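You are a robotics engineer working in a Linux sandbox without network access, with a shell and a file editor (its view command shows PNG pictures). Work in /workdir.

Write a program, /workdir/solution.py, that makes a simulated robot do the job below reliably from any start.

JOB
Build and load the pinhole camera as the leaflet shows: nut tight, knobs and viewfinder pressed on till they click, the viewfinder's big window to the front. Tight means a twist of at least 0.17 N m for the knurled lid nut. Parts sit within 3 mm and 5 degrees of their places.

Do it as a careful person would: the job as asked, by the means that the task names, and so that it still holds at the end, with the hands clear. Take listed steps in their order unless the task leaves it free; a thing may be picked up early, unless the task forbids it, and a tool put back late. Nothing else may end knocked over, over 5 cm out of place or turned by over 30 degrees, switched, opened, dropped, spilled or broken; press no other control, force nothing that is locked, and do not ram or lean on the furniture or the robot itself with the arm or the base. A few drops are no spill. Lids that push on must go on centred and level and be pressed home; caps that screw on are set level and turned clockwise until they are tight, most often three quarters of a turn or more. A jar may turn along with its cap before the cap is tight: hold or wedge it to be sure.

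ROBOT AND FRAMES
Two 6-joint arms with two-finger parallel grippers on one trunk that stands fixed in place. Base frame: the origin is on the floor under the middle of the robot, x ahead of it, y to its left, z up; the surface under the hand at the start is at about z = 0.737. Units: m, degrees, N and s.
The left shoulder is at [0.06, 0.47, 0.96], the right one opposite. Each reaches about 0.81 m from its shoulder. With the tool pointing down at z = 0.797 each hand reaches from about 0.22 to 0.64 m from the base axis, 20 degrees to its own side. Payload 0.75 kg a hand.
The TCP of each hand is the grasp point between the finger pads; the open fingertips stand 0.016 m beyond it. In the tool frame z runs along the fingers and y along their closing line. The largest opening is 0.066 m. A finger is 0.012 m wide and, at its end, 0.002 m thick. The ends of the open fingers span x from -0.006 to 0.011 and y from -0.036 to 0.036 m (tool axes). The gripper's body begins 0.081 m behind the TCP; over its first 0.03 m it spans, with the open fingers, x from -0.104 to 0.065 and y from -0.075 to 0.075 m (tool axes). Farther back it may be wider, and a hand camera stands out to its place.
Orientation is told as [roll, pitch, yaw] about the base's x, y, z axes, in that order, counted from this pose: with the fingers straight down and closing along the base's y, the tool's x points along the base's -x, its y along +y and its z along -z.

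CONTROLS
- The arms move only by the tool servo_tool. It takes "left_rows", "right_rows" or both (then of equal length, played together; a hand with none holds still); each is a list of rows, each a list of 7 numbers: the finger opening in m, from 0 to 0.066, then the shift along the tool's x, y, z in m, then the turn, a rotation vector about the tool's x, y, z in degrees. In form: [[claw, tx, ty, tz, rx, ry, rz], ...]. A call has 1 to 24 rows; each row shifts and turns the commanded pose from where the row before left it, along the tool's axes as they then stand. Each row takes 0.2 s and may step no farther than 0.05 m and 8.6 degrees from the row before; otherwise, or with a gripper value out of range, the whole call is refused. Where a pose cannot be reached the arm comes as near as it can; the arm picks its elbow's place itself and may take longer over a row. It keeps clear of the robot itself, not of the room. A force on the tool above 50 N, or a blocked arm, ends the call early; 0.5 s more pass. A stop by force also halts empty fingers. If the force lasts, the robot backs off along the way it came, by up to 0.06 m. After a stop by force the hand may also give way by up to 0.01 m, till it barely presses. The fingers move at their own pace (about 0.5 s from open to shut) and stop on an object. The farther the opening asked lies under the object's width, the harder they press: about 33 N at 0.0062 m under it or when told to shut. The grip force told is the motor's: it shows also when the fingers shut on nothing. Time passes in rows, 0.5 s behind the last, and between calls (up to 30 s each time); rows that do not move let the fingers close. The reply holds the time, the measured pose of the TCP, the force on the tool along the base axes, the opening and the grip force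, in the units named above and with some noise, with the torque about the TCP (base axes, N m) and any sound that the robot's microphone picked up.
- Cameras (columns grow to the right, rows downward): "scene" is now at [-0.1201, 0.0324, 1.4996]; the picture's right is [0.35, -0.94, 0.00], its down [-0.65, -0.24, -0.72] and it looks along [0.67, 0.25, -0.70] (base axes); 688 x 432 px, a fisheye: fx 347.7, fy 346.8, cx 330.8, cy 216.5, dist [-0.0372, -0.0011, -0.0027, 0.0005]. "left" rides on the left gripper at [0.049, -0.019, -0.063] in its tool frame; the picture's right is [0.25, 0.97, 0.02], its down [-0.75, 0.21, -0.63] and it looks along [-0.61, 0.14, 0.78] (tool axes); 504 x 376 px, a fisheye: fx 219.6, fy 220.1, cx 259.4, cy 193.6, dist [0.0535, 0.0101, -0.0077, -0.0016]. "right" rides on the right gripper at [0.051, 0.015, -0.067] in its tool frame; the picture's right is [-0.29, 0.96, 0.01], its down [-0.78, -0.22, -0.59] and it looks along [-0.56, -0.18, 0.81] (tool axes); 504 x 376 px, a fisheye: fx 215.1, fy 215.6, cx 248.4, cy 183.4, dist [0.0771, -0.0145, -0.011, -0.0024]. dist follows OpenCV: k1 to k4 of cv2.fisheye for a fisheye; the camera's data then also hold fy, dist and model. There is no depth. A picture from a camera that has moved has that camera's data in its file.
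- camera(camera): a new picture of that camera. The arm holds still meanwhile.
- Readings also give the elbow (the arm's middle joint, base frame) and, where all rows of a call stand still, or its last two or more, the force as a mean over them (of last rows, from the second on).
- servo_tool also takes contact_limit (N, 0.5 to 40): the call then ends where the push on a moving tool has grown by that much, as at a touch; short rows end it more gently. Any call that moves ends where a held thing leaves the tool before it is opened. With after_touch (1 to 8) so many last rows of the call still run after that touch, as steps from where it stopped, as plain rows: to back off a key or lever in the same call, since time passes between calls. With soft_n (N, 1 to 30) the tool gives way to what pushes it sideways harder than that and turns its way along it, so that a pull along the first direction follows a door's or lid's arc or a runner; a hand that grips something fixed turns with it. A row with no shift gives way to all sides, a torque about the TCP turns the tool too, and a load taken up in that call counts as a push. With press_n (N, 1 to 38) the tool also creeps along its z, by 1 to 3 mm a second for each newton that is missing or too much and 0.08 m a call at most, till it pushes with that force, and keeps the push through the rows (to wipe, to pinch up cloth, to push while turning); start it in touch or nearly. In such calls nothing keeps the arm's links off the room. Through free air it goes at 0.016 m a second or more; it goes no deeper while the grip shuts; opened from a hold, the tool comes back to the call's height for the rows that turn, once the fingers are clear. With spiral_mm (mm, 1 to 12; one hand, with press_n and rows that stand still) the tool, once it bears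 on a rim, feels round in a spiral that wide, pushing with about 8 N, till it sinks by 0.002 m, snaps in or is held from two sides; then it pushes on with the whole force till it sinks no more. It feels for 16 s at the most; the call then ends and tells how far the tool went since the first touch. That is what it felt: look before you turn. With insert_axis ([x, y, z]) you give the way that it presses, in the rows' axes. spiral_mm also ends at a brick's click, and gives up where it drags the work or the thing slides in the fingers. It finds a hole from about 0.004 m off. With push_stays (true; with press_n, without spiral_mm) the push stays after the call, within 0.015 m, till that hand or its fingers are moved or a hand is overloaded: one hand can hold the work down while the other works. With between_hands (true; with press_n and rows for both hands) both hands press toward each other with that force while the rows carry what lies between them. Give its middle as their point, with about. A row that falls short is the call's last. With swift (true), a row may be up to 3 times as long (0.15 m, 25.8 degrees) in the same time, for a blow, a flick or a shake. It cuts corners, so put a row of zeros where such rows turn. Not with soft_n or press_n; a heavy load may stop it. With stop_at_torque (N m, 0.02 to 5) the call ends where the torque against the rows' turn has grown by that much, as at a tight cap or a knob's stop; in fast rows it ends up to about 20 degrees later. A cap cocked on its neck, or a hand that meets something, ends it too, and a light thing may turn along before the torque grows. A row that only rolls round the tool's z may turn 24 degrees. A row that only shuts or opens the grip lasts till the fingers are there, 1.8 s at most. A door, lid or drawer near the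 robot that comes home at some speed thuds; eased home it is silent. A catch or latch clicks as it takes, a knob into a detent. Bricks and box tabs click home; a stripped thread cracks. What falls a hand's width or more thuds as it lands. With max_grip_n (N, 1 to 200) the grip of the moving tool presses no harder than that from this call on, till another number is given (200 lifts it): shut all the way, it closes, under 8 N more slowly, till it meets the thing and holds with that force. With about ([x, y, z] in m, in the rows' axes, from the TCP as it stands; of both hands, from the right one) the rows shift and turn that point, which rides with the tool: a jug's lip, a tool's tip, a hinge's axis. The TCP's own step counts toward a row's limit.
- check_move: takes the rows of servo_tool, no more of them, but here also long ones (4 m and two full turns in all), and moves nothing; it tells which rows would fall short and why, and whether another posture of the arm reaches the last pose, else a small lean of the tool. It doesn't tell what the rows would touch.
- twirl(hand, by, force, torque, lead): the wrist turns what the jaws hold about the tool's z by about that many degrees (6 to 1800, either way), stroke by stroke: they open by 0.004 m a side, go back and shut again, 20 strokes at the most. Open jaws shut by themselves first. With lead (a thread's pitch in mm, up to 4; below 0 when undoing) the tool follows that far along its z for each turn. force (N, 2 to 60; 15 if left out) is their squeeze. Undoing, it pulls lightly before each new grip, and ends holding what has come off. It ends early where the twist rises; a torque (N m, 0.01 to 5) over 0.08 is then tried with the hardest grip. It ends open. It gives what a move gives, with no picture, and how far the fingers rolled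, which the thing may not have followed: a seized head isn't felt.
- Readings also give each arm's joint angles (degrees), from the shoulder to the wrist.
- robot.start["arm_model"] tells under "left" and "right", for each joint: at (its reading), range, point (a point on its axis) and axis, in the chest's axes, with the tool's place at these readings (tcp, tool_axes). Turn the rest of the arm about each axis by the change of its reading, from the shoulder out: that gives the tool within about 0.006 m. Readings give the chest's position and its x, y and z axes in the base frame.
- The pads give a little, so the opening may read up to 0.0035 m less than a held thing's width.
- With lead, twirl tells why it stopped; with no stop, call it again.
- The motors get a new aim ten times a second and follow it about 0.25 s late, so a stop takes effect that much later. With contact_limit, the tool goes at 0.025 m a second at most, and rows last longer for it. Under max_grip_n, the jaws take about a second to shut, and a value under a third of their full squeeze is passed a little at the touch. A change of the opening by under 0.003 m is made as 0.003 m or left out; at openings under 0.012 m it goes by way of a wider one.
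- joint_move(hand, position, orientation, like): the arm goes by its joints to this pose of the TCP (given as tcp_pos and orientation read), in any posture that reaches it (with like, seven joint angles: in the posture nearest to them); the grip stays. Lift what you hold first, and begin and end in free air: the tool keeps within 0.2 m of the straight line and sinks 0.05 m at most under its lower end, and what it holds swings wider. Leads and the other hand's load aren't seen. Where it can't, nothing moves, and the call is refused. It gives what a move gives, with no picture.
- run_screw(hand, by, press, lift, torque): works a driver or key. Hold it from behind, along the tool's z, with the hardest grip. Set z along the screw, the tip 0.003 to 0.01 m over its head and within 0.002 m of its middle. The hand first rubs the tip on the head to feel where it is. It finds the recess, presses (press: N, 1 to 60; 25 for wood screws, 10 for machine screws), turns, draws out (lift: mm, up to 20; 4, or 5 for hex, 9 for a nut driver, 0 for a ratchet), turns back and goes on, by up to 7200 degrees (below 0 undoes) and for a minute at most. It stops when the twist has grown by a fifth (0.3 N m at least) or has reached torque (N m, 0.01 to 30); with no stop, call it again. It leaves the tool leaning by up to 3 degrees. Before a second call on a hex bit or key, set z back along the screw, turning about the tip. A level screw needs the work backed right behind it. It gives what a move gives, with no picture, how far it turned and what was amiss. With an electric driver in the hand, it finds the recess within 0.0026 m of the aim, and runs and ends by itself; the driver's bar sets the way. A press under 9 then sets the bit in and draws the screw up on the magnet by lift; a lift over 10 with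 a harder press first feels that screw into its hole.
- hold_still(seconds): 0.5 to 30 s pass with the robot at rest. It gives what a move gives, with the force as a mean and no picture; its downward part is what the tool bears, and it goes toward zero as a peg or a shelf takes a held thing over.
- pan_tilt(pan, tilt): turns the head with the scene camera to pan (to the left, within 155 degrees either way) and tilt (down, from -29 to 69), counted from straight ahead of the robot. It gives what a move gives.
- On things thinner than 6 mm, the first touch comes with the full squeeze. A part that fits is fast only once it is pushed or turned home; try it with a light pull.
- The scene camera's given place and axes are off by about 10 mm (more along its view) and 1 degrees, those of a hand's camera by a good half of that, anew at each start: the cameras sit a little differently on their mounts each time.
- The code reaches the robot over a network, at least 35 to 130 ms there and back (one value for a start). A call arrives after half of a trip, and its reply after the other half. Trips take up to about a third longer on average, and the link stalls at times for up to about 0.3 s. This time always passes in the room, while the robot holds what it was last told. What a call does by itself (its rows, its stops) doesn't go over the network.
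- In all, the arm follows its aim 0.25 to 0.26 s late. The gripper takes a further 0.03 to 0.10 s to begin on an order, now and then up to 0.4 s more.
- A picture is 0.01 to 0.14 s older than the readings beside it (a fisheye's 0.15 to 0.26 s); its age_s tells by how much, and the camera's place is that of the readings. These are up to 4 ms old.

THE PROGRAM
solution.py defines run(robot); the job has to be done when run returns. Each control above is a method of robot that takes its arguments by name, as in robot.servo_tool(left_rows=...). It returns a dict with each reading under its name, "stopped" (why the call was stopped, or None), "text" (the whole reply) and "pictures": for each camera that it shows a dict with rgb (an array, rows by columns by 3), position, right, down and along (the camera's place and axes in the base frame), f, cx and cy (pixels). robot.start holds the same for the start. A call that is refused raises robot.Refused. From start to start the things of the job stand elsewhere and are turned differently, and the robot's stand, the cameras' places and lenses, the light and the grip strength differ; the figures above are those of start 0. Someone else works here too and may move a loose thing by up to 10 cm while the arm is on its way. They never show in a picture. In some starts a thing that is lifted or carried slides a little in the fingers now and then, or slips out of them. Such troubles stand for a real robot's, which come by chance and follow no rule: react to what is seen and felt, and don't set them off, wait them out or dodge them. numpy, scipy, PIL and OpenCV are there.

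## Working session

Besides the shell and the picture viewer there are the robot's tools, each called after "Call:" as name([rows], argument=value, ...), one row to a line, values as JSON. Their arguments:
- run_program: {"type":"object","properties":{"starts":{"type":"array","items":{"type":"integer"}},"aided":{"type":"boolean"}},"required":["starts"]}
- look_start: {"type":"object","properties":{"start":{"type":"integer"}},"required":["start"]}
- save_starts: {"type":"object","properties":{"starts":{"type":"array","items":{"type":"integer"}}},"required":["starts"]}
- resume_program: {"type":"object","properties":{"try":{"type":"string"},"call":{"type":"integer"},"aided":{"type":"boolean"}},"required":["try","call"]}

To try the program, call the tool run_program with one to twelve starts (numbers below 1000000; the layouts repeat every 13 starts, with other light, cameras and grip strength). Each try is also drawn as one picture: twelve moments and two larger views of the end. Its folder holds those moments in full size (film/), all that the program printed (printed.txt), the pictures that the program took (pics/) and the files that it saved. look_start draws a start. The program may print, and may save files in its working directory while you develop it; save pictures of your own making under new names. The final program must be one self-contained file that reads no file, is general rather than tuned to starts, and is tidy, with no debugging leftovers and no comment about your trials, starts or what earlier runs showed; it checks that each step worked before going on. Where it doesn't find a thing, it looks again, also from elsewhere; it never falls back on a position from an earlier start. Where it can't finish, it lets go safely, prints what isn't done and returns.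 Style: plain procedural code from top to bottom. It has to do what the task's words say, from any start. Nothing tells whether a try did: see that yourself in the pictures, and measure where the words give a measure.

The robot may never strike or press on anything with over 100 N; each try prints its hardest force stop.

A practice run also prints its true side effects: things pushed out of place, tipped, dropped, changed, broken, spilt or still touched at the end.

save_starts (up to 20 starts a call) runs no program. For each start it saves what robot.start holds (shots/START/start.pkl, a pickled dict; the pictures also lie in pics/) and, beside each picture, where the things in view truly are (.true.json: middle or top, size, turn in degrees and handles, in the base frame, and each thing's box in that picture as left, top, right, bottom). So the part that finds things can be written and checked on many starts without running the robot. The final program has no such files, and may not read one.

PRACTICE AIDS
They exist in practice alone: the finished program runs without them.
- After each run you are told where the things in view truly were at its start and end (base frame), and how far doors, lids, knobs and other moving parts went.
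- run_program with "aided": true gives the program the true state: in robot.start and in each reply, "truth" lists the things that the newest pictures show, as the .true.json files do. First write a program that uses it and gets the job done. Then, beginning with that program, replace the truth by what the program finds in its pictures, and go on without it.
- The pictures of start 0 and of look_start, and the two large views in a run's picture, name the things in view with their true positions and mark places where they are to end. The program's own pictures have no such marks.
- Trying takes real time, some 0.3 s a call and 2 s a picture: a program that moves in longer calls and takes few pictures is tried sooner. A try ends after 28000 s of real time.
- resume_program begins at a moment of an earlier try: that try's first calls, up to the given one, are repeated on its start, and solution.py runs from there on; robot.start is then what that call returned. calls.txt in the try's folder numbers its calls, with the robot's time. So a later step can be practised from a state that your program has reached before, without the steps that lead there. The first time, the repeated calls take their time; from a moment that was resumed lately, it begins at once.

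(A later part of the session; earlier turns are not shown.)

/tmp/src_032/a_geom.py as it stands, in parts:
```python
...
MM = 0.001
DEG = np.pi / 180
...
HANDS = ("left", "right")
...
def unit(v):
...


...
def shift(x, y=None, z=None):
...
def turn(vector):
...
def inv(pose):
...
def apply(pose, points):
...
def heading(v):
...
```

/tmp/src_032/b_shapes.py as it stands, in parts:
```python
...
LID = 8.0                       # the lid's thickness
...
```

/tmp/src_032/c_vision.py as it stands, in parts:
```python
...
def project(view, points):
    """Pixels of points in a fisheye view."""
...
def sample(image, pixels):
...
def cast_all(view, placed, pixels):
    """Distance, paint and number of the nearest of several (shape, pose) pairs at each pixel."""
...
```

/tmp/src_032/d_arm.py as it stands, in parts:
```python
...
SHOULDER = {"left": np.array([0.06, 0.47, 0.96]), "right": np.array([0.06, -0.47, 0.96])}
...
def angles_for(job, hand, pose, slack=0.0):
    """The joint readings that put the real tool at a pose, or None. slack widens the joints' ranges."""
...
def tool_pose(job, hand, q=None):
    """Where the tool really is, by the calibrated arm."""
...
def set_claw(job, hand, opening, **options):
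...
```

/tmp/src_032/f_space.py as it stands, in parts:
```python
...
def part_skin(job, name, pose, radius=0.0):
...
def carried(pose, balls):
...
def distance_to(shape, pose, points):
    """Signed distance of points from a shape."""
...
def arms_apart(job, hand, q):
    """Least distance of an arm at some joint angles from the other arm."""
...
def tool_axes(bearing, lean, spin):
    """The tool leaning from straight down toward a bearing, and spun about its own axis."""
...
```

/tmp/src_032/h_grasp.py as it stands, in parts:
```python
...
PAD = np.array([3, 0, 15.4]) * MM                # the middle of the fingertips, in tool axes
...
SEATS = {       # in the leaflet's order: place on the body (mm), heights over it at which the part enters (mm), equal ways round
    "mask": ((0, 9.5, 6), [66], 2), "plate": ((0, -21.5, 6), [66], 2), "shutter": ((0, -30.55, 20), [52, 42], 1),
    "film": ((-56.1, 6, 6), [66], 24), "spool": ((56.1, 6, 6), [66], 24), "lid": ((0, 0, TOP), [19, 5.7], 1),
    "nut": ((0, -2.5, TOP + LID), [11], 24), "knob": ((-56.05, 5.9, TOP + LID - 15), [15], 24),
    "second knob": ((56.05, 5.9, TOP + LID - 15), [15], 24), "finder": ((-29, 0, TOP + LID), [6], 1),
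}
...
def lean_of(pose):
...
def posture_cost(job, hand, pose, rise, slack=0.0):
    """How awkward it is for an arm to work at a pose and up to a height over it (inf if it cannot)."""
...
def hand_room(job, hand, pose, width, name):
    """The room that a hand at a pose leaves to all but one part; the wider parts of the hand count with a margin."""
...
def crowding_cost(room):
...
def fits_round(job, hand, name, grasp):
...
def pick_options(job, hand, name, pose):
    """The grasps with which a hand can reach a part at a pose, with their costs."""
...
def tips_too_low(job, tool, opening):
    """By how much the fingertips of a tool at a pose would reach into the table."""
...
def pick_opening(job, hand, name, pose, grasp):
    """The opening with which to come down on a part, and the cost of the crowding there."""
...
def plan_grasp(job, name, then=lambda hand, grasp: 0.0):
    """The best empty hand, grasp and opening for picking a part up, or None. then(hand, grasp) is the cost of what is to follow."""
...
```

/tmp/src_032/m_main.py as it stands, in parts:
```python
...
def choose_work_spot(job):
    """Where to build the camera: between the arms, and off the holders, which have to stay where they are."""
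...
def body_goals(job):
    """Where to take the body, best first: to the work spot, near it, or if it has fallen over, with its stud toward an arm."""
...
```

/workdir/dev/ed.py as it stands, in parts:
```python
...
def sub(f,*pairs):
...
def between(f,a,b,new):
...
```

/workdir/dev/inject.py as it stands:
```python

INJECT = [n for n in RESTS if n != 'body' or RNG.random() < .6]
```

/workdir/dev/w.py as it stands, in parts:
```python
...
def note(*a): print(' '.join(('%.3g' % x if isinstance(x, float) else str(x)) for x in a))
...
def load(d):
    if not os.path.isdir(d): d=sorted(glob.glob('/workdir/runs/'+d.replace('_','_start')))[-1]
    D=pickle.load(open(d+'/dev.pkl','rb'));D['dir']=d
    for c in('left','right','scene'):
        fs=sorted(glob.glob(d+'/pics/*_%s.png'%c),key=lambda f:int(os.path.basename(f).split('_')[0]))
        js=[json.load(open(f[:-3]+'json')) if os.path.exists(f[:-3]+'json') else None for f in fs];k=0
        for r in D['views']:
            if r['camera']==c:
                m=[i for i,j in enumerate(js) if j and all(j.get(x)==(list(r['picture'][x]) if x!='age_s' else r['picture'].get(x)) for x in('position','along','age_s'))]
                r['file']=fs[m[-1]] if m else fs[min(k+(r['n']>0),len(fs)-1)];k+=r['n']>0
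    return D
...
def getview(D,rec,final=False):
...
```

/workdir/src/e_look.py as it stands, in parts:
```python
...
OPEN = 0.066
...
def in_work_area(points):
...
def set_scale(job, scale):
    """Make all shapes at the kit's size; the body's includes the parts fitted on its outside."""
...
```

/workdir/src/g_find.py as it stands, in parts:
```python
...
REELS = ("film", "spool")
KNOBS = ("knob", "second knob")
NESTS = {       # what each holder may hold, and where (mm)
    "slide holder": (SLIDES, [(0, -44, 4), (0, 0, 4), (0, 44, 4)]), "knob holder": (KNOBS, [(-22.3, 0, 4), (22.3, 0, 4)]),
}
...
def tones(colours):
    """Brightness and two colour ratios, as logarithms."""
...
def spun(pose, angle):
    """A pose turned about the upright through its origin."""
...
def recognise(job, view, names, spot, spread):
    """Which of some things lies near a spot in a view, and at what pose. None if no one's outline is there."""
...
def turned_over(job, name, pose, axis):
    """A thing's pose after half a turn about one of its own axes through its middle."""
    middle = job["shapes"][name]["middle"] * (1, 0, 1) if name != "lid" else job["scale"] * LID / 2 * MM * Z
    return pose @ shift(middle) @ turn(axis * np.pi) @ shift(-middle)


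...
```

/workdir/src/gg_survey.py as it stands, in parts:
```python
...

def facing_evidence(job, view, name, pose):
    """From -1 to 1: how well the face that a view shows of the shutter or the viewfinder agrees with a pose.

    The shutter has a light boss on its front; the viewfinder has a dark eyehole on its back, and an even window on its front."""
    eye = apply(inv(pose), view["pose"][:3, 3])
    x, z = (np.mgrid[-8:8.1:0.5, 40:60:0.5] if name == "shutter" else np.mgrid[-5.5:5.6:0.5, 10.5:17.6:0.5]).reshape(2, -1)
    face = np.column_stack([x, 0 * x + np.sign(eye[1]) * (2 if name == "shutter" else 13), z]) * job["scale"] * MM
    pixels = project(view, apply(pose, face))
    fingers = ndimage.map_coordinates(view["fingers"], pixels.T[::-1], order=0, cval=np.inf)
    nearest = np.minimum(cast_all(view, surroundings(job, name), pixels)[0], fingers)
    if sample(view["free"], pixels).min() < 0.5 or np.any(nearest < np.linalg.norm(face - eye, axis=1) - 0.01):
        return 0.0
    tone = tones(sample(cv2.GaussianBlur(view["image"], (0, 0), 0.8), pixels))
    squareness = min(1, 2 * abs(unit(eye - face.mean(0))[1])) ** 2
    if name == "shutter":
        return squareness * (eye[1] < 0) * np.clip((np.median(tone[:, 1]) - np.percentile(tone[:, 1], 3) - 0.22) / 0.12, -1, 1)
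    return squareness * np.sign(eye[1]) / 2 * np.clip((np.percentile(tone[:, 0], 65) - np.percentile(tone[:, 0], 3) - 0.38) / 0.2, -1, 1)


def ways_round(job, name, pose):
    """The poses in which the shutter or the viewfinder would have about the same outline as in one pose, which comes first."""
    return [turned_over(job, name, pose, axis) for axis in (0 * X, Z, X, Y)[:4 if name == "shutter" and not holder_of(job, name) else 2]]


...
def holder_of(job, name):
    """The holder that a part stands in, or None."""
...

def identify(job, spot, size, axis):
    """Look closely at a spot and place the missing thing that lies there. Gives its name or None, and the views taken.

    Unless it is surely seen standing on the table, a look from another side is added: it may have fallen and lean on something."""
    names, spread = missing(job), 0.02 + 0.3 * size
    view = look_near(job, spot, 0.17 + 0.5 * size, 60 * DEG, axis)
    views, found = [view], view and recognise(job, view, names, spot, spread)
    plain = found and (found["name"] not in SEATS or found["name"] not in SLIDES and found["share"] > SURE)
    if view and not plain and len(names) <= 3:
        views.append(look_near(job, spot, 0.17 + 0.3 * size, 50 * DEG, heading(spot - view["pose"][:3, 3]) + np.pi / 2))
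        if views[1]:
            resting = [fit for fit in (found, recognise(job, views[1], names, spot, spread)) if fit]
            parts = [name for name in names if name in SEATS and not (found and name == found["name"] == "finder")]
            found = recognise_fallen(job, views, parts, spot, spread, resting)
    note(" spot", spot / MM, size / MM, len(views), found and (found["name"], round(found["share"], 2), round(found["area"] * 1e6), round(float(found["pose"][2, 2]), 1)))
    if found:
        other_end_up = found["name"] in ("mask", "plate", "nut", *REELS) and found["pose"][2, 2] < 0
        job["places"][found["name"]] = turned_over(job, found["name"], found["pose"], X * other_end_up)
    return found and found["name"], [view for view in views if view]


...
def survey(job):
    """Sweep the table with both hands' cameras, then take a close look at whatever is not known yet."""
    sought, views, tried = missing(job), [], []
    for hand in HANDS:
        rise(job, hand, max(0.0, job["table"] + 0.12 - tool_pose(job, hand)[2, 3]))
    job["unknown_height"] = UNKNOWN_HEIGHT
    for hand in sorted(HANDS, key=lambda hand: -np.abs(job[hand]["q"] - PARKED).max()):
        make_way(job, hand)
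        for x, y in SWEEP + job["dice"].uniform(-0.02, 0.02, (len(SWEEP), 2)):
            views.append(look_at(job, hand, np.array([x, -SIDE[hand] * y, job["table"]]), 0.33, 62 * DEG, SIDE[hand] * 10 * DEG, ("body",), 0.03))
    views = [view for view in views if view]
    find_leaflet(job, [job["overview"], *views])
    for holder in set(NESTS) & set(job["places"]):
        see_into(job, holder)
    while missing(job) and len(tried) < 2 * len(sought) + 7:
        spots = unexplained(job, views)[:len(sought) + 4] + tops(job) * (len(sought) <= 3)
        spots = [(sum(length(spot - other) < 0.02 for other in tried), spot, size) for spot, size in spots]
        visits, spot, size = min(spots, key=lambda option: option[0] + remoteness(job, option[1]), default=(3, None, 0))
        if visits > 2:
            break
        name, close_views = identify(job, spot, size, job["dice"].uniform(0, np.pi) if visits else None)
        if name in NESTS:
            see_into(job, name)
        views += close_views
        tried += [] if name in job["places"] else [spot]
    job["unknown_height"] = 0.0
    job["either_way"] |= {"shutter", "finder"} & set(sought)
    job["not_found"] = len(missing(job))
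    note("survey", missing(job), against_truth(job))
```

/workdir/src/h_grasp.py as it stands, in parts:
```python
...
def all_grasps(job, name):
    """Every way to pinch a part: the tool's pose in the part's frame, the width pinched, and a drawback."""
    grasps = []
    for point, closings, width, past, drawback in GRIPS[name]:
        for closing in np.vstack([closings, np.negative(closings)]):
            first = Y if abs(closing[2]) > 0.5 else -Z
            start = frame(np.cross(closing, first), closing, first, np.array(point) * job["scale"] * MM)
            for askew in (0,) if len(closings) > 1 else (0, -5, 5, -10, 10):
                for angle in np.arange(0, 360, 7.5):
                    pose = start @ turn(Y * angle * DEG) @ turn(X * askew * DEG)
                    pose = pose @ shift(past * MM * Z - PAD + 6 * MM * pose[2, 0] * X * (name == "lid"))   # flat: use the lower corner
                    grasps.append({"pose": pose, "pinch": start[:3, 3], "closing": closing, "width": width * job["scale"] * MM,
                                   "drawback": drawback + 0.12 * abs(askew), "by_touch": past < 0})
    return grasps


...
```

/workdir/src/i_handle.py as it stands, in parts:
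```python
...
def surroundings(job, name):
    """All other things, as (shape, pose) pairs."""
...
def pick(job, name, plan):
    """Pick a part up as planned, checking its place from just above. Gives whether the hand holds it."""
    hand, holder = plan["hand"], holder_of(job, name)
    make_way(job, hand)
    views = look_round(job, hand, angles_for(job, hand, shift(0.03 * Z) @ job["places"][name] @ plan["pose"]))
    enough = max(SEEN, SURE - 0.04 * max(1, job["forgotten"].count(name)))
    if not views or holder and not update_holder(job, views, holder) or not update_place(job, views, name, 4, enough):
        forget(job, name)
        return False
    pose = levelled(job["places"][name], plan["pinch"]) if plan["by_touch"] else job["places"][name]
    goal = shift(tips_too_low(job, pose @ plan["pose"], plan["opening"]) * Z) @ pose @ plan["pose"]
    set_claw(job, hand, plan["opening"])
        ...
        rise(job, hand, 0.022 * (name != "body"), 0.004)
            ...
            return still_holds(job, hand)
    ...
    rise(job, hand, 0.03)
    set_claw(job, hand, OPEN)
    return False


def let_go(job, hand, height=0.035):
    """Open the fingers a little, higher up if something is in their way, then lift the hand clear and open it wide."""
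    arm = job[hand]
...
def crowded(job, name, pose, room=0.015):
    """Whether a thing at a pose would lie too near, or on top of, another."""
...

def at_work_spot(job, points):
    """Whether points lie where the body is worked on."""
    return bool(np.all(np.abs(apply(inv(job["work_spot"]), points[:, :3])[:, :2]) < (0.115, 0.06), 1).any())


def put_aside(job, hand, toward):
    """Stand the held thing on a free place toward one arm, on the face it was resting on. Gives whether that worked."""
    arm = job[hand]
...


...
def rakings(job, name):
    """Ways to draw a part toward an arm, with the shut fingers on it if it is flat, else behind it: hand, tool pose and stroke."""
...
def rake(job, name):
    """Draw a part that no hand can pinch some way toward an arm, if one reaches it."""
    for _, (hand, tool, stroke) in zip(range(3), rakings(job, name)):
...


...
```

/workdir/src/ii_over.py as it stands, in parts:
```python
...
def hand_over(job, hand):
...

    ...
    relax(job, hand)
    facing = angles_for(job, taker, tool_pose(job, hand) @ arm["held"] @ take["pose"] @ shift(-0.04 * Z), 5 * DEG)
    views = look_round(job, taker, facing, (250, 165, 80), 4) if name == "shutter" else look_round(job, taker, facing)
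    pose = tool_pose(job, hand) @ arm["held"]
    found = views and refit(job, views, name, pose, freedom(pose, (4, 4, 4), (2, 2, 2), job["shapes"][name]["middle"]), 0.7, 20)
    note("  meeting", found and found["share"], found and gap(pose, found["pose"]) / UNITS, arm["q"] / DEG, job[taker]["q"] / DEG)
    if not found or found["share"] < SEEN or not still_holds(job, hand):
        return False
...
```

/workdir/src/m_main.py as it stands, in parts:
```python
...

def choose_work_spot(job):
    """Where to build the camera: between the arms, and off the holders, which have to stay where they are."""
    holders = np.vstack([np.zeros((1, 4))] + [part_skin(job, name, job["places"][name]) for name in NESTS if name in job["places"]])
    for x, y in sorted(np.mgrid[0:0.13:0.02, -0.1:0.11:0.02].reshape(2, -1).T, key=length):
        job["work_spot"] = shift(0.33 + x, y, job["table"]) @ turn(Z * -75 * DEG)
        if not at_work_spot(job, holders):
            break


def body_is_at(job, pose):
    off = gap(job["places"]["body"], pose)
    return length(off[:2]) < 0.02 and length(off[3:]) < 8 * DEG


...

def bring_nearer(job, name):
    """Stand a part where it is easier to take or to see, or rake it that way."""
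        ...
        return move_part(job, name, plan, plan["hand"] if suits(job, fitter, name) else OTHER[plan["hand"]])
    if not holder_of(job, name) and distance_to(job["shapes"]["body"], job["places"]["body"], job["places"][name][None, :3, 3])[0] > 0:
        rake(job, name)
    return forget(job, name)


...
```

```bash
cd /workdir && cat src/f_space.py
```

```text
# ---------------------------------------------------------------- keeping clear of things

def finger_skin():
    """Balls (x, y, z, radius) that cover one finger; y counts from its pad."""
    balls = []
    for back in np.array([0, 3, 7, 12, 18, 25, 35, 47, 60, 75.4]) * MM:
        corners = FINGER_TIP + (FINGER_ROOT - FINGER_TIP) * back / (75.4 * MM)
        corners[:, 0] = np.where(corners[:, 0] < 0, np.minimum(corners[:, 0], -6 * MM), np.maximum(corners[:, 0], 10 * MM))
        ring = np.vstack([corners, (corners + np.roll(corners, 1, 0)) / 2])
        balls += [(*point, 0.1 * back) for point in ring]
    return np.array(balls)


def ball_block(xs, ys, zs, radius):
    return np.array([(x, y, z, radius) for x in xs for y in ys for z in zs]) * MM


FINGER_SKIN = finger_skin()
HAND_SKIN = np.vstack([ball_block((-14, 14), range(-63, 64, 21), (-97, -122), 20),       # the fingers' rail
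                       ball_block((-82, -50), (-10, 10), (-103, -132), 26),               # the block on its back
                       ball_block([45], (-12, 12), [-98], 22), ball_block([0], [0], (-160, -200), 48)])
PLATFORM = (0.2, 0.84)          # front and top of the plate that the arms stand on
JOINT_LEVERS = (0.6, 0.6, 0.4, 0.25, 0.25, 0.1)
PARKED = np.array([0, -35, 110, 0, 95, 0]) * DEG


def hand_skin(job, hand, width):
    fingers = FINGER_SKIN + (0, width / 2, 0, 0)
    return np.vstack([fingers, fingers * (1, -1, 1, 1), HAND_SKIN, np.append(job[hand]["mount"][:3, 3], 20 * MM)])


def part_skin(job, name, pose, radius=0.0):
    points = job["shapes"][name]["edge_points"]
    points = apply(pose, points[::len(points) // 150 + 1])
    return np.column_stack([points, np.full(len(points), radius)])


def carried(pose, balls):
    return np.column_stack([apply(pose, balls[:, :3]), balls[:, 3]])


def arm_skin(job, hand, q):
    """Balls that cover the forearm, the hand and what it holds."""
    arm = job[hand]
    poses, _ = arm_frames(hand, q + arm["offsets"])
    balls = [carried(poses[-1], hand_skin(job, hand, arm["width"]))]
    balls.append(np.column_stack([np.linspace(poses[2][:3, 3], poses[3][:3, 3], 7), np.full(7, 45 * MM)]))
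    if arm["holds"]:
        balls.append(part_skin(job, arm["holds"], poses[-1] @ arm["held"]))
    return np.vstack(balls)


def distance_to(shape, pose, points):
    """Signed distance of points from a shape."""
    local = np.abs(apply(inv(pose), points)[:, None] - shape["centres"])
    flat = np.stack([np.hypot(local[..., 0], local[..., 1]), 0 * local[..., 1], local[..., 2]], -1)
    beyond = np.where(shape["round"][:, None], flat, local) - shape["halves"]
    return (np.linalg.norm(np.maximum(beyond, 0), axis=2) + np.minimum(beyond.max(2), 0)).min(1)


def room_clearance(job, balls):
    x, z, radius = balls[:, 0], balls[:, 2], balls[:, 3]
    return float((np.minimum(z - job["table"] - job["unknown_height"], np.maximum(x - PLATFORM[0], z - PLATFORM[1])) - radius).min())


def clearance(job, balls, ignore=()):
    """Least distance of balls from the things on the table, up to 4 cm."""
    least = 0.04
    for name, pose in job["places"].items():
        shape = job["shapes"][name]
        close = balls[np.linalg.norm(balls[:, :3] - apply(pose, shape["middle"]), axis=1) - balls[:, 3] < shape["radius"] + least]
        doubt = (0.01 if len(job["sightings"]) > 3 else 0.05) * (name == "leaflet")
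        if name not in ignore and len(close):
            least = min(least, float((distance_to(shape, pose, close[:, :3]) - close[:, 3]).min()) - doubt)
    return least


def balls_apart(balls, others):
    return float((cdist(balls[:, :3], others[:, :3]) - balls[:, 3:] - others[:, 3]).min())


def arms_apart(job, hand, q):
    """Least distance of an arm at some joint angles from the other arm."""
    return balls_apart(arm_skin(job, hand, q), arm_skin(job, OTHER[hand], job[OTHER[hand]]["q"]))


def arm_clearance(job, hand, q):
    """Least distance of an arm from the room, the things and the other arm."""
    balls = arm_skin(job, hand, q)
    return min(room_clearance(job, balls), clearance(job, balls), arms_apart(job, hand, q))


def is_clear(job, hand, a, b, ends, wanted):
    """Whether the joints can go straight from a to b with the wanted room, or near the path's ends with what these have."""
    for q in job["dice"].permutation(np.linspace(a, b, int(np.abs(b - a) @ JOINT_LEVERS / 0.022) + 2)):
        if arm_clearance(job, hand, q) < min(wanted, *(room - 3 * MM + 3 * wanted * np.abs(q - end) @ JOINT_LEVERS for end, room in ends)):
            return False
    return True


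def raised(job, hand, q, height):
    """The joint angles with the wrist lifted, and drawn in where the arm is too short, the tool keeping its direction."""
    pose = tool_pose(job, hand, q)
    inward = unit((SHOULDER[hand] - pose[:3, 3]) * (1, 1, 0))
    for pull in (0, 0.15, 0.3, 0.5, 0.8):
        lifted = angles_for(job, hand, shift(height * (Z + pull * inward)) @ pose, 3 * DEG)
        if lifted is not None and np.abs(lifted - q).max() < 60 * DEG and lifted[2] > min(q[2] - 2 * DEG, 42 * DEG):
            return lifted
    return q - np.array([0, 1.7 * height, 0, 0, 0, 0])


def withdrawn(job, hand, q, height, back, aside):
    """The joint angles with the hand drawn back toward its shoulder, lifted, and swung toward its own side."""
    pose = tool_pose(job, hand, q)
    nearer = angles_for(job, hand, shift(back * unit((SHOULDER[hand] + 0.2 * X - pose[:3, 3]) * (1, 1, 0))) @ pose, 3 * DEG)
    q = raised(job, hand, nearer if nearer is not None and np.abs(nearer - q).max() < 80 * DEG else q, height)
    return q - np.array([2 * aside, 0, 0, 0, 0, 0])


DETOURS = [(0.05, 0, 0), (0.1, 0, 0), (0.01, 0.06, 0), (0.01, 0, 0.05), (0.16, 0, 0), (0.05, 0.07, 0), (0.06, 0, 0.07),
           (0.03, 0.13, 0), (0.02, 0, 0.14), (0.1, 0.15, 0), (0.12, 0, 0.14), (0.06, 0.1, 0.15)]


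def detours(job, hand, q, extra):
    """Postures to pass through on leaving or nearing one: drawn back in set ways, then some extra ones at random."""
    for detour in DETOURS:
        yield withdrawn(job, hand, q, *detour)
    for _ in range(extra):
        yield np.clip(q + (job["dice"].normal(size=6) - np.eye(6)[1]) * (0.12, 0.12, 0.18, 0.1, 0.1, 0.1), LOWEST, HIGHEST)


def route(job, hand, goal):
    """A path to joint angles, higher or wider where the direct one passes close to something. None if all are blocked."""
    start = job[hand]["q"]
    ends = [(q, arm_clearance(job, hand, q)) for q in (start, goal)]
    for wanted, extra in ((0.035, 0), (0.02, 20), (0.008, 40)) if arms_apart(job, hand, goal) > 4 * MM else ():
        if is_clear(job, hand, start, goal, ends, wanted):
            return [(start + goal) / 2, goal]
        corners = ([], [])
        for pair in zip(detours(job, hand, start, extra), detours(job, hand, goal, extra)):
            for side, (end, corner) in enumerate(zip((start, goal), pair)):
                if is_clear(job, hand, end, corner, ends, wanted):
                    corners[side].append(corner)
                    for partner in corners[1 - side][:14]:
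                        first, second = (partner, corner) if side else (corner, partner)
                        if is_clear(job, hand, first, second, ends, wanted):
                            return [first] * 3 + [second] * 3 + [(second + 2 * goal) / 3, goal]
    note("  no path", hand)
    return None


def back_off(job, hand):
    """Draw an arm back a little from what it pushes against."""
    arm = job[hand]
    push = arm["aim_q"] - arm["lead"] - arm["q"]
    drive(job, hand, [arm["q"] - push * 0.015 / max(0.015, np.abs(push) @ JOINT_LEVERS)], 0.01, free=False)


def heave(job, hand, shoulder):
    """Raise the shoulder a little past an angle while the elbow lifts too, the tool keeping its direction, and let both rest."""
    q, tool = job[hand]["q"], tool_pose(job, hand)
    swung = tool_pose(job, hand, np.array([q[0], shoulder - 2.5 * DEG, q[2] - 2.5 * DEG, *q[3:]]))
    goal = angles_for(job, hand, shift(apply(swung - tool, -WRIST * Z)) @ tool, 5 * DEG)
    return goal is None or drive(job, hand, [(q + goal) / 2, goal], 0.008) and relax(job, hand)


def haul(job, hand, path):
    """Follow a path with the heavy body, in stairs: the friction of a shoulder that lifts over a slack elbow reads as a collision."""
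    for start, end in zip([job[hand]["q"]] + path, path):
        stairs = int(np.ceil((start[1] - end[1]) / (6 * DEG)))
        for q in np.linspace(start, end, max(stairs, 1) + 1)[1:] if np.any(start != end) else ():
            if not ((stairs <= 0 or heave(job, hand, q[1])) and drive(job, hand, [q], 0.012)):
                return False
    return True


def travel(job, hand, goal):
    """Take an arm to joint angles by a free path. Gives whether it got there."""
    path = None if goal is None else route(job, hand, goal)
    went = path is not None and (haul if job[hand]["holds"] == "body" else drive)(job, hand, path)
    if path and not went and strained(job, hand):
        back_off(job, hand)
    return went and (np.abs(job[hand]["q"] - goal) @ JOINT_LEVERS < 0.02 or drive(job, hand, [goal]))


def park(job, hand):
    return np.abs(job[hand]["q"] - PARKED).max() < 5 * DEG or travel(job, hand, PARKED)


def make_way(job, hand):
    """Park the other arm to leave the table to this one, which goes first if it blocks that."""
    return park(job, OTHER[hand]) or park(job, hand) and park(job, OTHER[hand])


# ---------------------------------------------------------------- choosing where to look from

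def tool_axes(bearing, lean, spin):
    """The tool leaning from straight down toward a bearing, and spun about its own axis."""
    return turn(Z * bearing) @ turn(-Y * lean) @ turn(Z * spin) @ np.diag([-1.0, 1, -1, 1])


def hidden_by_things(job, eye, point, ignore):
    way = unit(point - eye)[None]
    return any(cast(job["shapes"][name], apply(inv(pose), eye), way @ pose[:3, :3])[0][0] < length(point - eye) - 0.012
               for name, pose in job["places"].items() if name not in ignore)


def look_poses(job, hand, point, distance, slope, bearing, ignore, room):
    """Free postures, best first, that show a point from about a distance, looking down at about a slope and along a bearing."""
    mount = job[hand]["mount"]
    sight = unit(np.array([0.0, 0, 0.06]) - mount[:3, 3])
    outward = heading(point - SHOULDER[hand])
    options = []
    for lean, side in [(0, 0)] + [(a, b) for a in (15, 30, 45, 60, 75) for b in range(-90, 91, 30 if a < 40 else 15)]:
        for spin in range(-160, 161, 20 if lean < 20 else 40):
            axes = tool_axes(outward + side * DEG, lean * DEG, spin * DEG)
            way = axes[:3, :3] @ sight
            cost = 2 * abs(np.arcsin(-way[2]) - slope) + 0.2 * lean * DEG
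            cost += 0 if bearing is None else 2.5 * np.cos(slope) * abs(wrap(heading(way) - bearing))
            for farther in (0, 0.03, 0.07) if cost < 2.5 else ():
                eye = point - way * (distance + farther)
                q = angles_for(job, hand, shift(eye - axes[:3, :3] @ mount[:3, 3]) @ axes)
                if q is not None:
                    options.append((cost + 9 * farther + 0.1 * np.abs(q - job[hand]["q"]).max(), q, eye))
    for _, q, eye in sorted(options, key=lambda option: option[0]):
        if not hidden_by_things(job, eye, point, ignore) and arm_clearance(job, hand, q) >= room:
            if all(arms_apart(job, hand, q + np.eye(6)[1] * tilt * DEG) > room / 2 for tilt in (-2.5, 2.5)):   # the other may rise or sink
                yield q


def look_at(job, hand, point, distance, slope=55 * DEG, bearing=None, ignore=(), room=0.02):
    """Take a picture of a point with a hand's camera. None if the hand gets nowhere near."""
    for _ in range(2):
        for _, q in zip(range(4), look_poses(job, hand, point, distance, slope, bearing, ignore, room)):
            if travel(job, hand, q):
                return snap(job, hand)
        park(job, hand)
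    return None


def nearest_first(point):
    """The hands, the one on a point's side first."""
    return HANDS if point[1] > 0 else HANDS[::-1]
```

```bash
cd /workdir && grep -n "def new_job" -A24 src/*.py | cut -d- -f3- ; grep -n "def set_scale" -A16 src/*.py | cut -d- -f3-
```

```text
src/e_look.py:171:def new_job(robot):
    """Everything that the program knows about the robot and the kit."""
    job = {"robot": robot, "table": TABLE, "leaflet": (0.8, 0, 0, 0.42), "calibration": np.zeros(26), "sightings": [],
           "unknown_height": UNKNOWN_HEIGHT, "stand": 0, "places": {}, "last_seen": {}, "either_way": set(), "fitted": [],
           "forgotten": [], "sounds": "", "dice": np.random.default_rng(0)}
    set_scale(job, 1.0)
    for hand in HANDS:
        job[hand] = {"offsets": np.zeros(6), "mount": np.eye(4), "fingers_seen": False, "claw": OPEN, "holds": None,
                     "lead": -SAG, "play": PLAY, "way": np.zeros(6)}
    take_reading(job, robot.start)
    for hand in HANDS:
        view = make_view(job, hand, robot.start["pictures"][hand])
        mount = fit_fingers(view, inv(read_pose(robot.start, hand)) @ view["pose"])[1]
        job[hand].update(mount=mount, finger_mount=mount, fingers_seen=True)
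        find_aim(job, hand)
    return job


src/e_look.py:157:def set_scale(job, scale):
    """Make all shapes at the kit's size; the body's includes the parts fitted on its outside."""
    body = SOLIDS["body"] + [(axis, np.add(low, SEATS[name][0]), np.add(high, SEATS[name][0]), paint)
                             for name in job["fitted"] if name not in INSIDE for axis, low, high, paint in SOLIDS[name]]
    job.update(scale=scale, shapes={name: make_shape(solids, scale) for name, solids in {**SOLIDS, "body": body}.items()})
    job["shapes"]["leaflet"] = make_shape(box(-510, 510, -10, 30, -10, 735, "print"), job["leaflet"][3])


# ---------------------------------------------------------------- what the program knows

TABLE = 0.74                    # about the table's height; the calibration finds it
UNKNOWN_HEIGHT = 0.075          # the arms keep this far over the table while they search it


def new_job(robot):
    """Everything that the program knows about the robot and the kit."""
    job = {"robot": robot, "table": TABLE, "leaflet": (0.8, 0, 0, 0.42), "calibration": np.zeros(26), "sightings": [],
```

```bash
cd /workdir && cp -r src /tmp/src_034 && cat > /tmp/e1.py <<'EOF'
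exec(open('/workdir/dev/ed.py').read())
sub('src/g_find.py',
'KNOBS = ("knob", "second knob")\n','KNOBS = ("knob", "second knob")\nPEGS = {"lid": (-29, 0, 10.5), "body": (0, -2.5, 81)}       # the middles of their brass pegs (mm)\n',
'''    middle = job["shapes"][name]["middle"] * (1, 0, 1) if name != "lid" else job["scale"] * LID / 2 * MM * Z
''','''    middle = job["shapes"][name]["centres"][0] if name in PEGS else job["shapes"][name]["middle"] * (1, 0, 1)
''')
between('src/gg_survey.py','def facing_evidence','def ways_round','''def tones_at(job, view, points, placed):
    """The tones with which some points show in a view. None if the hand or one of some (shape, pose) pairs hides any."""
    pixels = project(view, points)
    fingers = ndimage.map_coordinates(view["fingers"], pixels.T[::-1], order=0, cval=np.inf)
    nearest = np.minimum(cast_all(view, placed, pixels)[0], fingers)
    if sample(view["free"], pixels).min() < 0.5 or np.any(nearest < np.linalg.norm(points - view["pose"][:3, 3], axis=1) - 9 * MM):
        return None
    return tones(sample(cv2.GaussianBlur(view["image"], (0, 0), 0.8), pixels))


def peg_evidence(job, view, name, pose):
    """From -1 to 1: how surely a view shows the peg of the lid or the body where a pose has it; 0 if it would be hidden."""
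    peg = apply(pose, np.array(PEGS[name]) * job["scale"] * MM)
    sight = unit(peg - view["pose"][:3, 3])
    across = unit(np.cross(sight, view["pose"][:3, 1]))
    patch = peg + np.mgrid[-4.5:4.6:0.75, -4.5:4.6:0.75].reshape(2, -1).T @ [across, np.cross(sight, across)] * MM
    tone = tones_at(job, view, patch, [(job["shapes"][name], pose), *surroundings(job, name)])
    return 0.0 if tone is None else np.clip((tone[:, 2].std() - 0.06) / 0.03, -1, 1)


def facing_evidence(job, view, name, pose):
    """From -1 to 1: how well the face that a view shows of the shutter or the viewfinder agrees with a pose.

    The shutter has a light boss on its front; the viewfinder has a dark eyehole on its back, and an even window on its front."""
    eye = apply(inv(pose), view["pose"][:3, 3])
    x, z = (np.mgrid[-8:8.1:0.5, 40:60:0.5] if name == "shutter" else np.mgrid[-5.5:5.6:0.5, 10.5:17.6:0.5]).reshape(2, -1)
    face = np.column_stack([x, 0 * x + np.sign(eye[1]) * (2 if name == "shutter" else 13), z]) * job["scale"] * MM
    tone = tones_at(job, view, apply(pose, face), surroundings(job, name))
    if tone is None:
        return 0.0
    squareness = min(1, 2 * abs(unit(eye - face.mean(0))[1])) ** 2
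    if name == "shutter":
        return squareness * (eye[1] < 0) * np.clip((np.median(tone[:, 1]) - np.percentile(tone[:, 1], 3) - 0.22) / 0.12, -1, 1)
    return squareness * np.sign(eye[1]) / 2 * np.clip((np.percentile(tone[:, 0], 65) - np.percentile(tone[:, 0], 3) - 0.38) / 0.2, -1, 1)


''')
sub('src/gg_survey.py',
'''def identify(job''','''def right_way_up(job, views, name, pose):
    """Of a thing's pose and the one upside down with about the same outline: the one that its peg shows, or the handier one."""
    if name in PEGS:
        ways = [(0.3, pose), (0.0, turned_over(job, name, pose, Y))]
        note("  peg", [[round(float(peg_evidence(job, view, name, way[1])), 1) for view in views] for way in ways])
        return max(ways, key=lambda way: way[0] + 0.2 * way[1][2, 2] + sum(peg_evidence(job, view, name, way[1]) for view in views))[1]
    return turned_over(job, name, pose, X * (name in ("mask", "plate", "nut", *REELS) and pose[2, 2] < 0))


def identify(job''',
'''    if found:
        other_end_up = found["name"] in ("mask", "plate", "nut", *REELS) and found["pose"][2, 2] < 0
        job["places"][found["name"]] = turned_over(job, found["name"], found["pose"], X * other_end_up)
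    return found and found["name"], [view for view in views if view]
''','''    views = [view for view in views if view]
    if found:
        job["places"][found["name"]] = right_way_up(job, views, found["name"], found["pose"])
    return found and found["name"], views
''')
sub('src/h_grasp.py','(0,) if len(closings) > 1 else','(0,) if len(closings) > 1 or past < 0 else')
sub('src/ii_over.py','''    facing = angles_for(job, taker, tool_pose(job, hand) @ arm["held"] @ take["pose"] @ shift(-0.04 * Z), 5 * DEG)
''','''    pose = tool_pose(job, hand) @ arm["held"]
    postures = (angles_for(job, taker, pose @ take["pose"] @ shift(-back * Z), 5 * DEG) for back in (0.04, 0.055, 0.07))
    facing = max((q for q in postures if q is not None), key=lambda q: min(0.01, arms_apart(job, taker, q)), default=None)
''')
sub('src/i_handle.py','''def at_work_spot(job, points):
    """Whether points lie where the body is worked on."""
    return bool(np.all(np.abs(apply(inv(job["work_spot"]), points[:, :3])[:, :2]) < (0.115, 0.06), 1).any())
''','''def at_work_spot(job, balls):
    """Whether balls reach to where the body is worked on."""
    return bool(np.all(np.abs(carried(inv(job["work_spot"]), balls)[:, :2]) - balls[:, 3:] < (0.115, 0.06), 1).any())
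''')
between('src/m_main.py','def choose_work_spot','def body_is_at','''def choose_work_spot(job):
    """Where to build the camera: between the arms, off the holders, which have to stay where they are, and off a cramped part."""
    holders = np.vstack([np.zeros((1, 4))] + [part_skin(job, name, job["places"][name]) for name in NESTS if name in job["places"]])
    for shunned in (np.vstack([holders, job["cramped"]]), holders):
        for x, y in sorted(np.mgrid[0:0.13:0.02, -0.1:0.11:0.02].reshape(2, -1).T, key=length):
            job["work_spot"] = shift(0.33 + x, y, job["table"]) @ turn(Z * -75 * DEG)
            if not at_work_spot(job, shunned):
                return


''')
sub('src/m_main.py','''def bring_nearer(job''','''def make_room(job, name):
    """Take the nearest loose thing away from a part that lies too cramped to be reached."""
    skin = part_skin(job, name, job["places"][name], 0.04)
    gaps = {other: distance_to(job["shapes"][other], pose, skin[:, :3]).min() + 0.03 * (other == "body")
            for other, pose in job["places"].items() if other in ("body", *SEATS) and other != name and not holder_of(job, other)}
    for other in sorted(gaps, key=gaps.get):
        plan = gaps[other] < 0.1 and plan_grasp(job, other)
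        note("make room", name, other, gaps[other] / MM, bool(plan))
        if plan and other == "body":
            job["cramped"] = skin
            return bring_body(job)
        if plan:
            return move_part(job, other, plan, plan["hand"])
    return False


def bring_nearer(job''','''    if not holder_of(job, name) and distance_to(job["shapes"]["body"], job["places"]["body"], job["places"][name][None, :3, 3])[0] > 0:
        rake(job, name)
''','''    inside = holder_of(job, name) or distance_to(job["shapes"]["body"], job["places"]["body"], job["places"][name][None, :3, 3])[0] < 0
    if not inside and not rake(job, name):
        make_room(job, name)
''')
sub('src/i_handle.py','''    """Draw a part that no hand can pinch some way toward an arm, if one reaches it."""''','''    """Draw a part that no hand can pinch some way toward an arm. Gives whether one reached it."""''',
'''            set_claw(job, hand, OPEN)
            break


def carrying_cost''','''            set_claw(job, hand, OPEN)
            return True
    return False


def carrying_cost''')
sub('src/e_look.py','''"forgotten": [], "sounds"''','''"forgotten": [], "cramped": np.zeros((1, 4)), "sounds"''')
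EOF
python3 /tmp/e1.py && cat > /tmp/t1.py <<'EOF'
exec(open('/workdir/dev/w.py').read())
for name in ('nut','film','plate'):
    job=pickle.load(open('/tmp/job_%s.pkl'%name,'rb')); set_scale(job,job['scale']); job['cramped']=np.zeros((1,4))
    t=time.time()
    print(name, job['places'][name][:3,3], plan_grasp(job,name) is not None, next(rakings(job,name),None) is not None, time.time()-t)
    def move_part(job,other,plan,hand): job['places'].pop(other); print(' moved',other)
    def bring_body(job):
        choose_work_spot(job); g=body_goals(job); print(' body',job['places']['body'][:3,3], job['work_spot'][:3,3], len(g), plan_grasp(job,'body',lambda h,gr:carrying_cost(job,h,gr,g[0],50*DEG)) is not None); job['places']['body']=job['work_spot']
    for k in range(3):
        make_room(job,name)
        ok=plan_grasp(job,name) is not None, next(rakings(job,name),None) is not None
        print('  after', ok)
        if any(ok): break
EOF
python3 /tmp/t1.py
```

```text
Traceback (most recent call last):
  File "/tmp/t1.py", line 5, in <module>
    print(name, job['places'][name][:3,3], plan_grasp(job,name) is not None, next(rakings(job,name),None) is not None, time.time()-t)
                                           ~~~~~~~~~~^^^^^^^^^^
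  File "/workdir/src/h_grasp.py", line 150, in plan_grasp
    crowding, opening = pick_opening(job, hand, name, pose, grasp)
                        ~~~~~~~~~~~~^^^^^^^^^^^^^^^^^^^^^^^^^^^^^^
  File "/workdir/src/h_grasp.py", line 104, in pick_opening
    return min((extra + crowding_cost(hand_room(job, hand, pose @ grasp["pose"], width, name)), width) for extra, width in openings)
  File "/workdir/src/h_grasp.py", line 104, in <genexpr>
    return min((extra + crowding_cost(hand_room(job, hand, pose @ grasp["pose"], width, name)), width) for extra, width in openings)
                                      ~~~~~~~~~^^^^^^^^^^^^^^^^^^^^^^^^^^^^^^^^^^^^^^^^^^^^^^
  File "/workdir/src/h_grasp.py", line 70, in hand_room
    return min(clearance(job, balls, (name,)), room_clearance(job, balls[balls[:, 3] > 2 * MM]))
               ~~~~~~~~~^^^^^^^^^^^^^^^^^^^^^
  File "/workdir/src/f_space.py", line 72, in clearance
    doubt = (0.01 if len(job["sightings"]) > 3 else 0.05) * (name == "leaflet")
                         ~~~^^^^^^^^^^^^^
KeyError: 'sightings'
```

```bash
cd /workdir && cat > /tmp/t2.py <<'EOF'
exec(open('/workdir/dev/w.py').read())
out=[]
note=lambda *a:out.append(a[1]) if a[0]=='  peg' else None
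for d in sorted(glob.glob('/workdir/runs/03[234]_start*')):
    if not os.path.exists(d+'/dev.pkl'): continue
    D=load(d); line=d[-11:]
    for l in [l for l in D['notes'] if ' spot ' in l and ("('lid'" in l or "('body'" in l)][:4]:
        name='lid' if "('lid'" in l else 'body'
        job,v=getview(D,int(l.split()[0])); sp=np.array([float(x) for x in l[l.index('[')+1:l.index(']')].split()])*MM
        job['places'].pop(name,None)
        f=recognise(job,v,[name],sp,0.06)
        if not f: continue
        P=right_way_up(job,[v],name,f['pose'])
        line+=' | %s %.0f>%.0f%s %s'%(name,f['pose'][2,2],P[2,2],'' if np.allclose(P,f['pose']) else ' FLIP',sum(out[-1],[]))
    print(line)
EOF
python3 /tmp/t2.py
```

```text
032_start60 | lid 1>1 [1.0, 0.0]
032_start65 | lid 1>1 [1.0, 0.0]
032_start66 | lid 1>1 [1.0, 0.0]
032_start68 | lid 1>1 [1.0, 0.0] | lid 1>1 [1.0, 0.0]
032_start69 | lid 1>1 [1.0, 0.0]
032_start70 | lid 1>1 [1.0, 0.0]
032_start71 | lid 1>1 [1.0, 0.0]
032_start74 | lid 1>1 [1.0, 0.0]
032_start75 | lid 1>1 [1.0, 0.0]
032_start76 | lid 1>1 [1.0, 0.0]
033_start54 | lid 1>1 [1.0, 0.0]
033_start59 | lid 1>1 [1.0, 0.0]
033_start71 | lid 1>1 [1.0, 0.0] | body 1>1 [0.0, 0.0] | body 1>1 [0.0, 0.0]
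033_start81 | lid 1>1 [1.0, 0.0]
033_start83 | lid 1>1 [1.0, 0.0]
033_start85 | lid 1>1 [1.0, 0.0]
033_start86 | lid 1>1 [1.0, 0.0]
033_start87 | lid 1>1 [1.0, 0.0]
034_start91 | lid 1>1 [1.0, 0.0] | lid 1>1 [1.0, 0.0]
034_start92 | lid 1>1 [1.0, 0.0] | lid 1>1 [1.0, 0.0] | body 1>1 [1.0, 0.0] | body 1>1 [0.0, 0.0]
034_start93 | lid 1>1 [1.0, 0.0] | body 1>1 [0.0, 0.0] | lid 1>1 [1.0, 0.0] | lid 1>1 [1.0, 0.0]
034_start94 | lid 1>1 [1.0, 0.0] | lid 1>1 [1.0, 0.0]
034_start95 | lid 1>1 [1.0, 0.0] | body -0>0 FLIP [0.0, 1.0]
034_start96 | lid 1>1 [1.0, 0.0] | lid 1>1 [1.0, 0.0]
034_start97 | lid 1>1 [1.0, 0.0] | lid 1>1 [1.0, 0.0] | lid 1>1 [1.0, 0.0]
034_start98 | lid 1>1 [1.0, 0.0] | body -0>0 FLIP [0.0, 1.0] | body 0>-0 FLIP [0.0, 1.0] | body 0>-0 FLIP [0.0, 1.0]
```

```bash
cd /workdir && sed -i "s/job\['cramped'\]=np.zeros((1,4))/job['cramped']=np.zeros((1,4)); job['sightings']=[0]*9/" /tmp/t1.py && python3 /tmp/t1.py
```

```text
nut [ 0.67 -0.1   0.75] False False 1.4295969009399414
make room nut knob 17.2 True
 moved knob
  after (True, False)
film [0.6  0.06 0.75] False False 1.8735930919647217
make room film finder 57.9 True
 moved finder
  after (False, False)
make room film nut 112 False
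make room film spool 167 False
make room film lid 216 False
make room film body 273 False
  after (False, False)
make room film nut 112 False
make room film spool 167 False
make room film lid 216 False
make room film body 273 False
  after (False, False)
plate [0.38 0.01 0.75] False False 4.399312496185303
make room plate body 32.6 True
 body [0.33 0.   0.75] [0.33 0.   0.75] 4 True
  after (False, False)
make room plate body 34.7 True
 body [0.33 0.   0.75] [0.33 0.   0.75] 4 True
  after (False, False)
make room plate body 34.7 True
 body [0.33 0.   0.75] [0.33 0.   0.75] 4 True
  after (False, False)
```

```bash
cd /workdir && cat > /tmp/e2.py <<'EOF'
exec(open('/workdir/dev/ed.py').read())
old=open('/tmp/src_034/m_main.py').read()
between('src/m_main.py','def choose_work_spot','def body_is_at',old[old.index('def choose_work_spot'):old.index('def body_is_at')])
old=open('/tmp/src_034/i_handle.py').read()
between('src/i_handle.py','def at_work_spot','def put_aside',old[old.index('def at_work_spot'):old.index('def put_aside')])
sub('src/e_look.py','''"forgotten": [], "cramped": np.zeros((1, 4)), "sounds"''','''"forgotten": [], "sounds"''')
between('src/m_main.py','def make_room','def bring_nearer','''def make_room(job, name):
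    """Take the nearest loose thing away from a part that lies too cramped to be reached. The body only steps aside for a while."""
    skin = part_skin(job, name, job["places"][name])[:, :3]
    gaps = {other: distance_to(job["shapes"][other], pose, skin).min() + 0.03 * (other == "body")
            for other, pose in job["places"].items() if other in ("body", *SEATS) and other != name and not holder_of(job, other)}
    for other in sorted(gaps, key=gaps.get):
        plan = gaps[other] < 0.1 and plan_grasp(job, other)
        note("make room", name, other, gaps[other] / MM, bool(plan))
        if plan and other == "body":
            steps = sorted(np.mgrid[0:0.13:0.04, -0.32:0.33:0.04].reshape(2, -1).T, key=length)
            goals = [shift(x, y, 0) @ spun(job["work_spot"], yaw * DEG) for x, y in steps for yaw in (0, 40, -40)]
            goals = [goal for goal in goals if distance_to(job["shapes"]["body"], goal, skin).min() > 0.08 and not crowded(job, "body", goal)]
            move_body(job, [goal for goal in goals if in_work_area(part_skin(job, "body", goal)).all()][:12])
            return bring_body(job)
        if plan:
            return move_part(job, other, plan, plan["hand"])
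    return False


''')
EOF
python3 /tmp/e2.py; grep -n "def in_work_area" -A4 src/*.py; cat > /tmp/t1.py <<'EOF'
exec(open('/workdir/dev/w.py').read())
for name in ('film','plate'):
    job=pickle.load(open('/tmp/job_%s.pkl'%name,'rb')); set_scale(job,job['scale']); job['sightings']=[0]*9
    print({k:(np.round(apply(v,job['shapes'][k]['middle'])[:2]/MM), round(heading(v[:,0])/DEG)) for k,v in job['places'].items()}, heading(job['places'][name][:,2])/DEG, job['places']['leaflet'][:2,3])
    def move_part(job,other,plan,hand): job['places'].pop(other); print(' moved',other)
    def move_body(job,g):
        print(' body',len(g),g[0][:3,3], plan_grasp(job,'body',lambda h,gr:carrying_cost(job,h,gr,g[0],50*DEG)) is not None); job['places']['body']=g[0]
    bring_body=lambda job:0
    make_room(job,name)
    print('  after', plan_grasp(job,name) is not None, next(rakings(job,name),None) is not None)
    if name=='film':
        for o in list(job['places']):
            if o!=name:
                P=job['places'].pop(o); print('   without',o,plan_grasp(job,name) is not None, next(rakings(job,name),None) is not None); job['places'][o]=P
EOF
python3 /tmp/t1.py
```

```text
src/e_look.py:16:def in_work_area(points):
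src/e_look.py-17-    return np.all((points[..., :2] > WORK_AREA[0]) & (points[..., :2] < WORK_AREA[1]), -1)
src/e_look.py-18-
src/e_look.py-19-
src/e_look.py-20-def finger_depth(view, mount, width):
{'leaflet': (array([846., 112.]), -85), 'slide holder': (array([533., 330.]), 57), 'lid': (array([ 601., -240.]), -105), 'knob holder': (array([ 477., -207.]), 113), 'knob': (array([ 486., -227.]), 113), 'second knob': (array([ 469., -188.]), 113), 'finder': (array([544., 122.]), 14), 'spool': (array([418., 113.]), 0), 'nut': (array([549., -56.]), 0), 'body': (array([325.,  -4.]), -81), 'film': (array([620.,  82.]), 139)} 49.49222462390566 [0.76 0.11]
make room film finder 57.9 True
 moved finder
  after False False
   without leaflet False False
   without slide holder False False
   without lid False False
   without knob holder False False
   without knob False False
   without second knob False False
   without spool False False
   without nut False False
   without body False False
{'leaflet': (array([808.,  14.]), -67), 'lid': (array([ 655., -192.]), -75), 'slide holder': (array([422., 256.]), 89), 'shutter': (array([377., 256.]), 89), 'knob holder': (array([ 551., -198.]), -76), 'knob': (array([ 331., -230.]), -121), 'film': (array([558., 419.]), 0), 'spool': (array([487., 133.]), 0), 'finder': (array([552., 176.]), 36), 'nut': (array([578., -81.]), 0), 'second knob': (array([ 557., -221.]), -76), 'body': (array([329.,  -1.]), -75), 'plate': (array([369.,  47.]), 18)} 108.14554397819006 [ 0.73 -0.02]
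make room plate body 32.6 True
 body 12 [ 0.33 -0.12  0.75] True
  after True True
```

```bash
cd /workdir && cat > /tmp/t1.py <<'EOF'
exec(open('/workdir/dev/w.py').read())
name='film'
job=pickle.load(open('/tmp/job_%s.pkl'%name,'rb')); set_scale(job,job['scale']); job['sightings']=[0]*9
print(job['unknown_height'], job['table'], [job[h]['holds'] for h in HANDS]); job['places'].pop('finder')
skin = part_skin(job, name, job["places"][name]); print(skin[:,2].min(), skin[:,2].max())
pose=job['places'][name]
for hand in HANDS:
    o=sorted(pick_options(job,hand,name,pose),key=lambda o:o[0]); print(hand,len(o),[(round(c,1),round(lean_of(pose@g['pose'])/DEG),pick_opening(job,hand,name,pose,g)[0]) for c,g in o[:5]])
middle, top = apply(job["places"][name], job["shapes"][name]["middle"]), np.percentile(skin[:, 2], 75)
hand='left'
for lean in (22.5,30,37.5,45,52.5):
  for side in (-30,0,30):
    r=[]
    for spin in (0,180,90):
        bearing = heading(middle - SHOULDER[hand]) + side * DEG
        away = turn(Z * bearing)[:3, 0]
        over = shift(*middle[:2], top -8 * MM) @ tool_axes(bearing, lean * DEG, spin * DEG) @ shift(-PAD)
        b=next((b for b in np.arange(0,.08,.005) if hand_room(job,hand,shift(b*away)@over,0,None)>2*MM),None)
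        r.append((b and round(b/MM), b and round(posture_cost(job,hand,shift(b*away)@over,.04),1)))
    print(lean,side,str(r).replace('np.float64',''))
EOF
python3 /tmp/t1.py; grep -n "def angles_for" -A24 src/d_arm.py
```

```text
0 0.7416665305908303 [None, None]
0.7410735776491005 0.765007941614008
left 37 [(np.float64(1.4), 31, inf), (np.float64(1.4), 31, inf), (np.float64(1.4), 30, inf), (np.float64(1.4), 30, inf), (np.float64(1.5), 33, inf)]
right 0 []
22.5 -30 [(35, inf), (35, inf), (35, inf)]
22.5 0 [(30, inf), (30, inf), (30, inf)]
22.5 30 [(40, inf), (40, inf), (40, inf)]
30 -30 [(40, inf), (45, inf), (40, inf)]
30 0 [(35, inf), (40, inf), (40, inf)]
30 30 [(45, inf), (50, inf), (50, inf)]
37.5 -30 [(45, inf), (55, inf), (55, inf)]
37.5 0 [(40, inf), (50, inf), (50, inf)]
37.5 30 [(50, inf), (65, inf), (65, inf)]
45 -30 [(None, None), (None, None), (None, None)]
45 0 [(50, inf), (75, inf), (None, None)]
45 30 [(None, None), (None, None), (None, None)]
52.5 -30 [(None, None), (None, None), (None, None)]
52.5 0 [(None, None), (None, None), (None, None)]
52.5 30 [(None, None), (None, None), (None, None)]
57:def angles_for(job, hand, pose, slack=0.0):
58-    """The joint readings that put the real tool at a pose, or None. slack widens the joints' ranges."""
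59-    q = arm_angles(hand, pose)
60-    if q is None:
61-        return None
62-    q = wrap(q - job[hand]["offsets"])
63-    return q if np.all(q > LOWEST - slack) and np.all(q < HIGHEST + slack) else None
64-
65-
66-def tool_pose(job, hand, q=None):
67-    """Where the tool really is, by the calibrated arm."""
68-    return arm_pose(hand, (job[hand]["q"] if q is None else q) + job[hand]["offsets"])
69-
70-
71-# ---------------------------------------------------------------- moving soft joints with friction
72-
73-def read_pose(reading, hand):
74-    pose = shift(reading[hand + "_tcp_pos"])
75-    pose[:3, :3] = Rotation.from_euler("xyz", reading[hand + "_orientation"], degrees=True).as_matrix() * (-1, 1, -1)
76-    return pose
77-
78-
79-def take_reading(job, reading):
80-    """Keep a reply's joint angles (refined by the finer TCP reading), openings, motor torques and sounds."""
81-    job["reading"] = reading
```

```bash
cd /workdir && cat > /tmp/e3.py <<'EOF'
exec(open('/workdir/dev/ed.py').read())
between('src/h_grasp.py','''    lift = tips_too_low(job, pose @ grasp["pose"], min(OPEN''','def seat_poses','''    tool = pose @ grasp["pose"]
    openings = [(extra, min(OPEN, grasp["width"] + spare * MM)) for extra, spare in ((0, 22), (0.15, 14), (0.5, 8))]
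    openings = [(extra + 200 * lift, width) for extra, width in openings for lift in [tips_too_low(job, tool, width)] if lift < 3 * MM]
    if not openings or not fits_round(job, hand, name, grasp):
        return np.inf, OPEN
    return min((extra + crowding_cost(hand_room(job, hand, tool, width, name)), width) for extra, width in openings)


''')
EOF
python3 /tmp/e3.py; sed -i '/^middle, top/,$d' /tmp/t1.py; python3 /tmp/t1.py; python3 build.py && python3 dev/lint.py; python3 build.py dev/inject.py
```

```text
0 0.7416665305908303 [None, None]
0.7410735776491005 0.765007941614008
left 37 [(np.float64(1.4), 31, inf), (np.float64(1.4), 31, inf), (np.float64(1.4), 30, inf), (np.float64(1.4), 30, inf), (np.float64(1.5), 33, inf)]
right 0 []
2687 lines
unused {'run'} | long lines 0 | lines 2687
2846 lines
```

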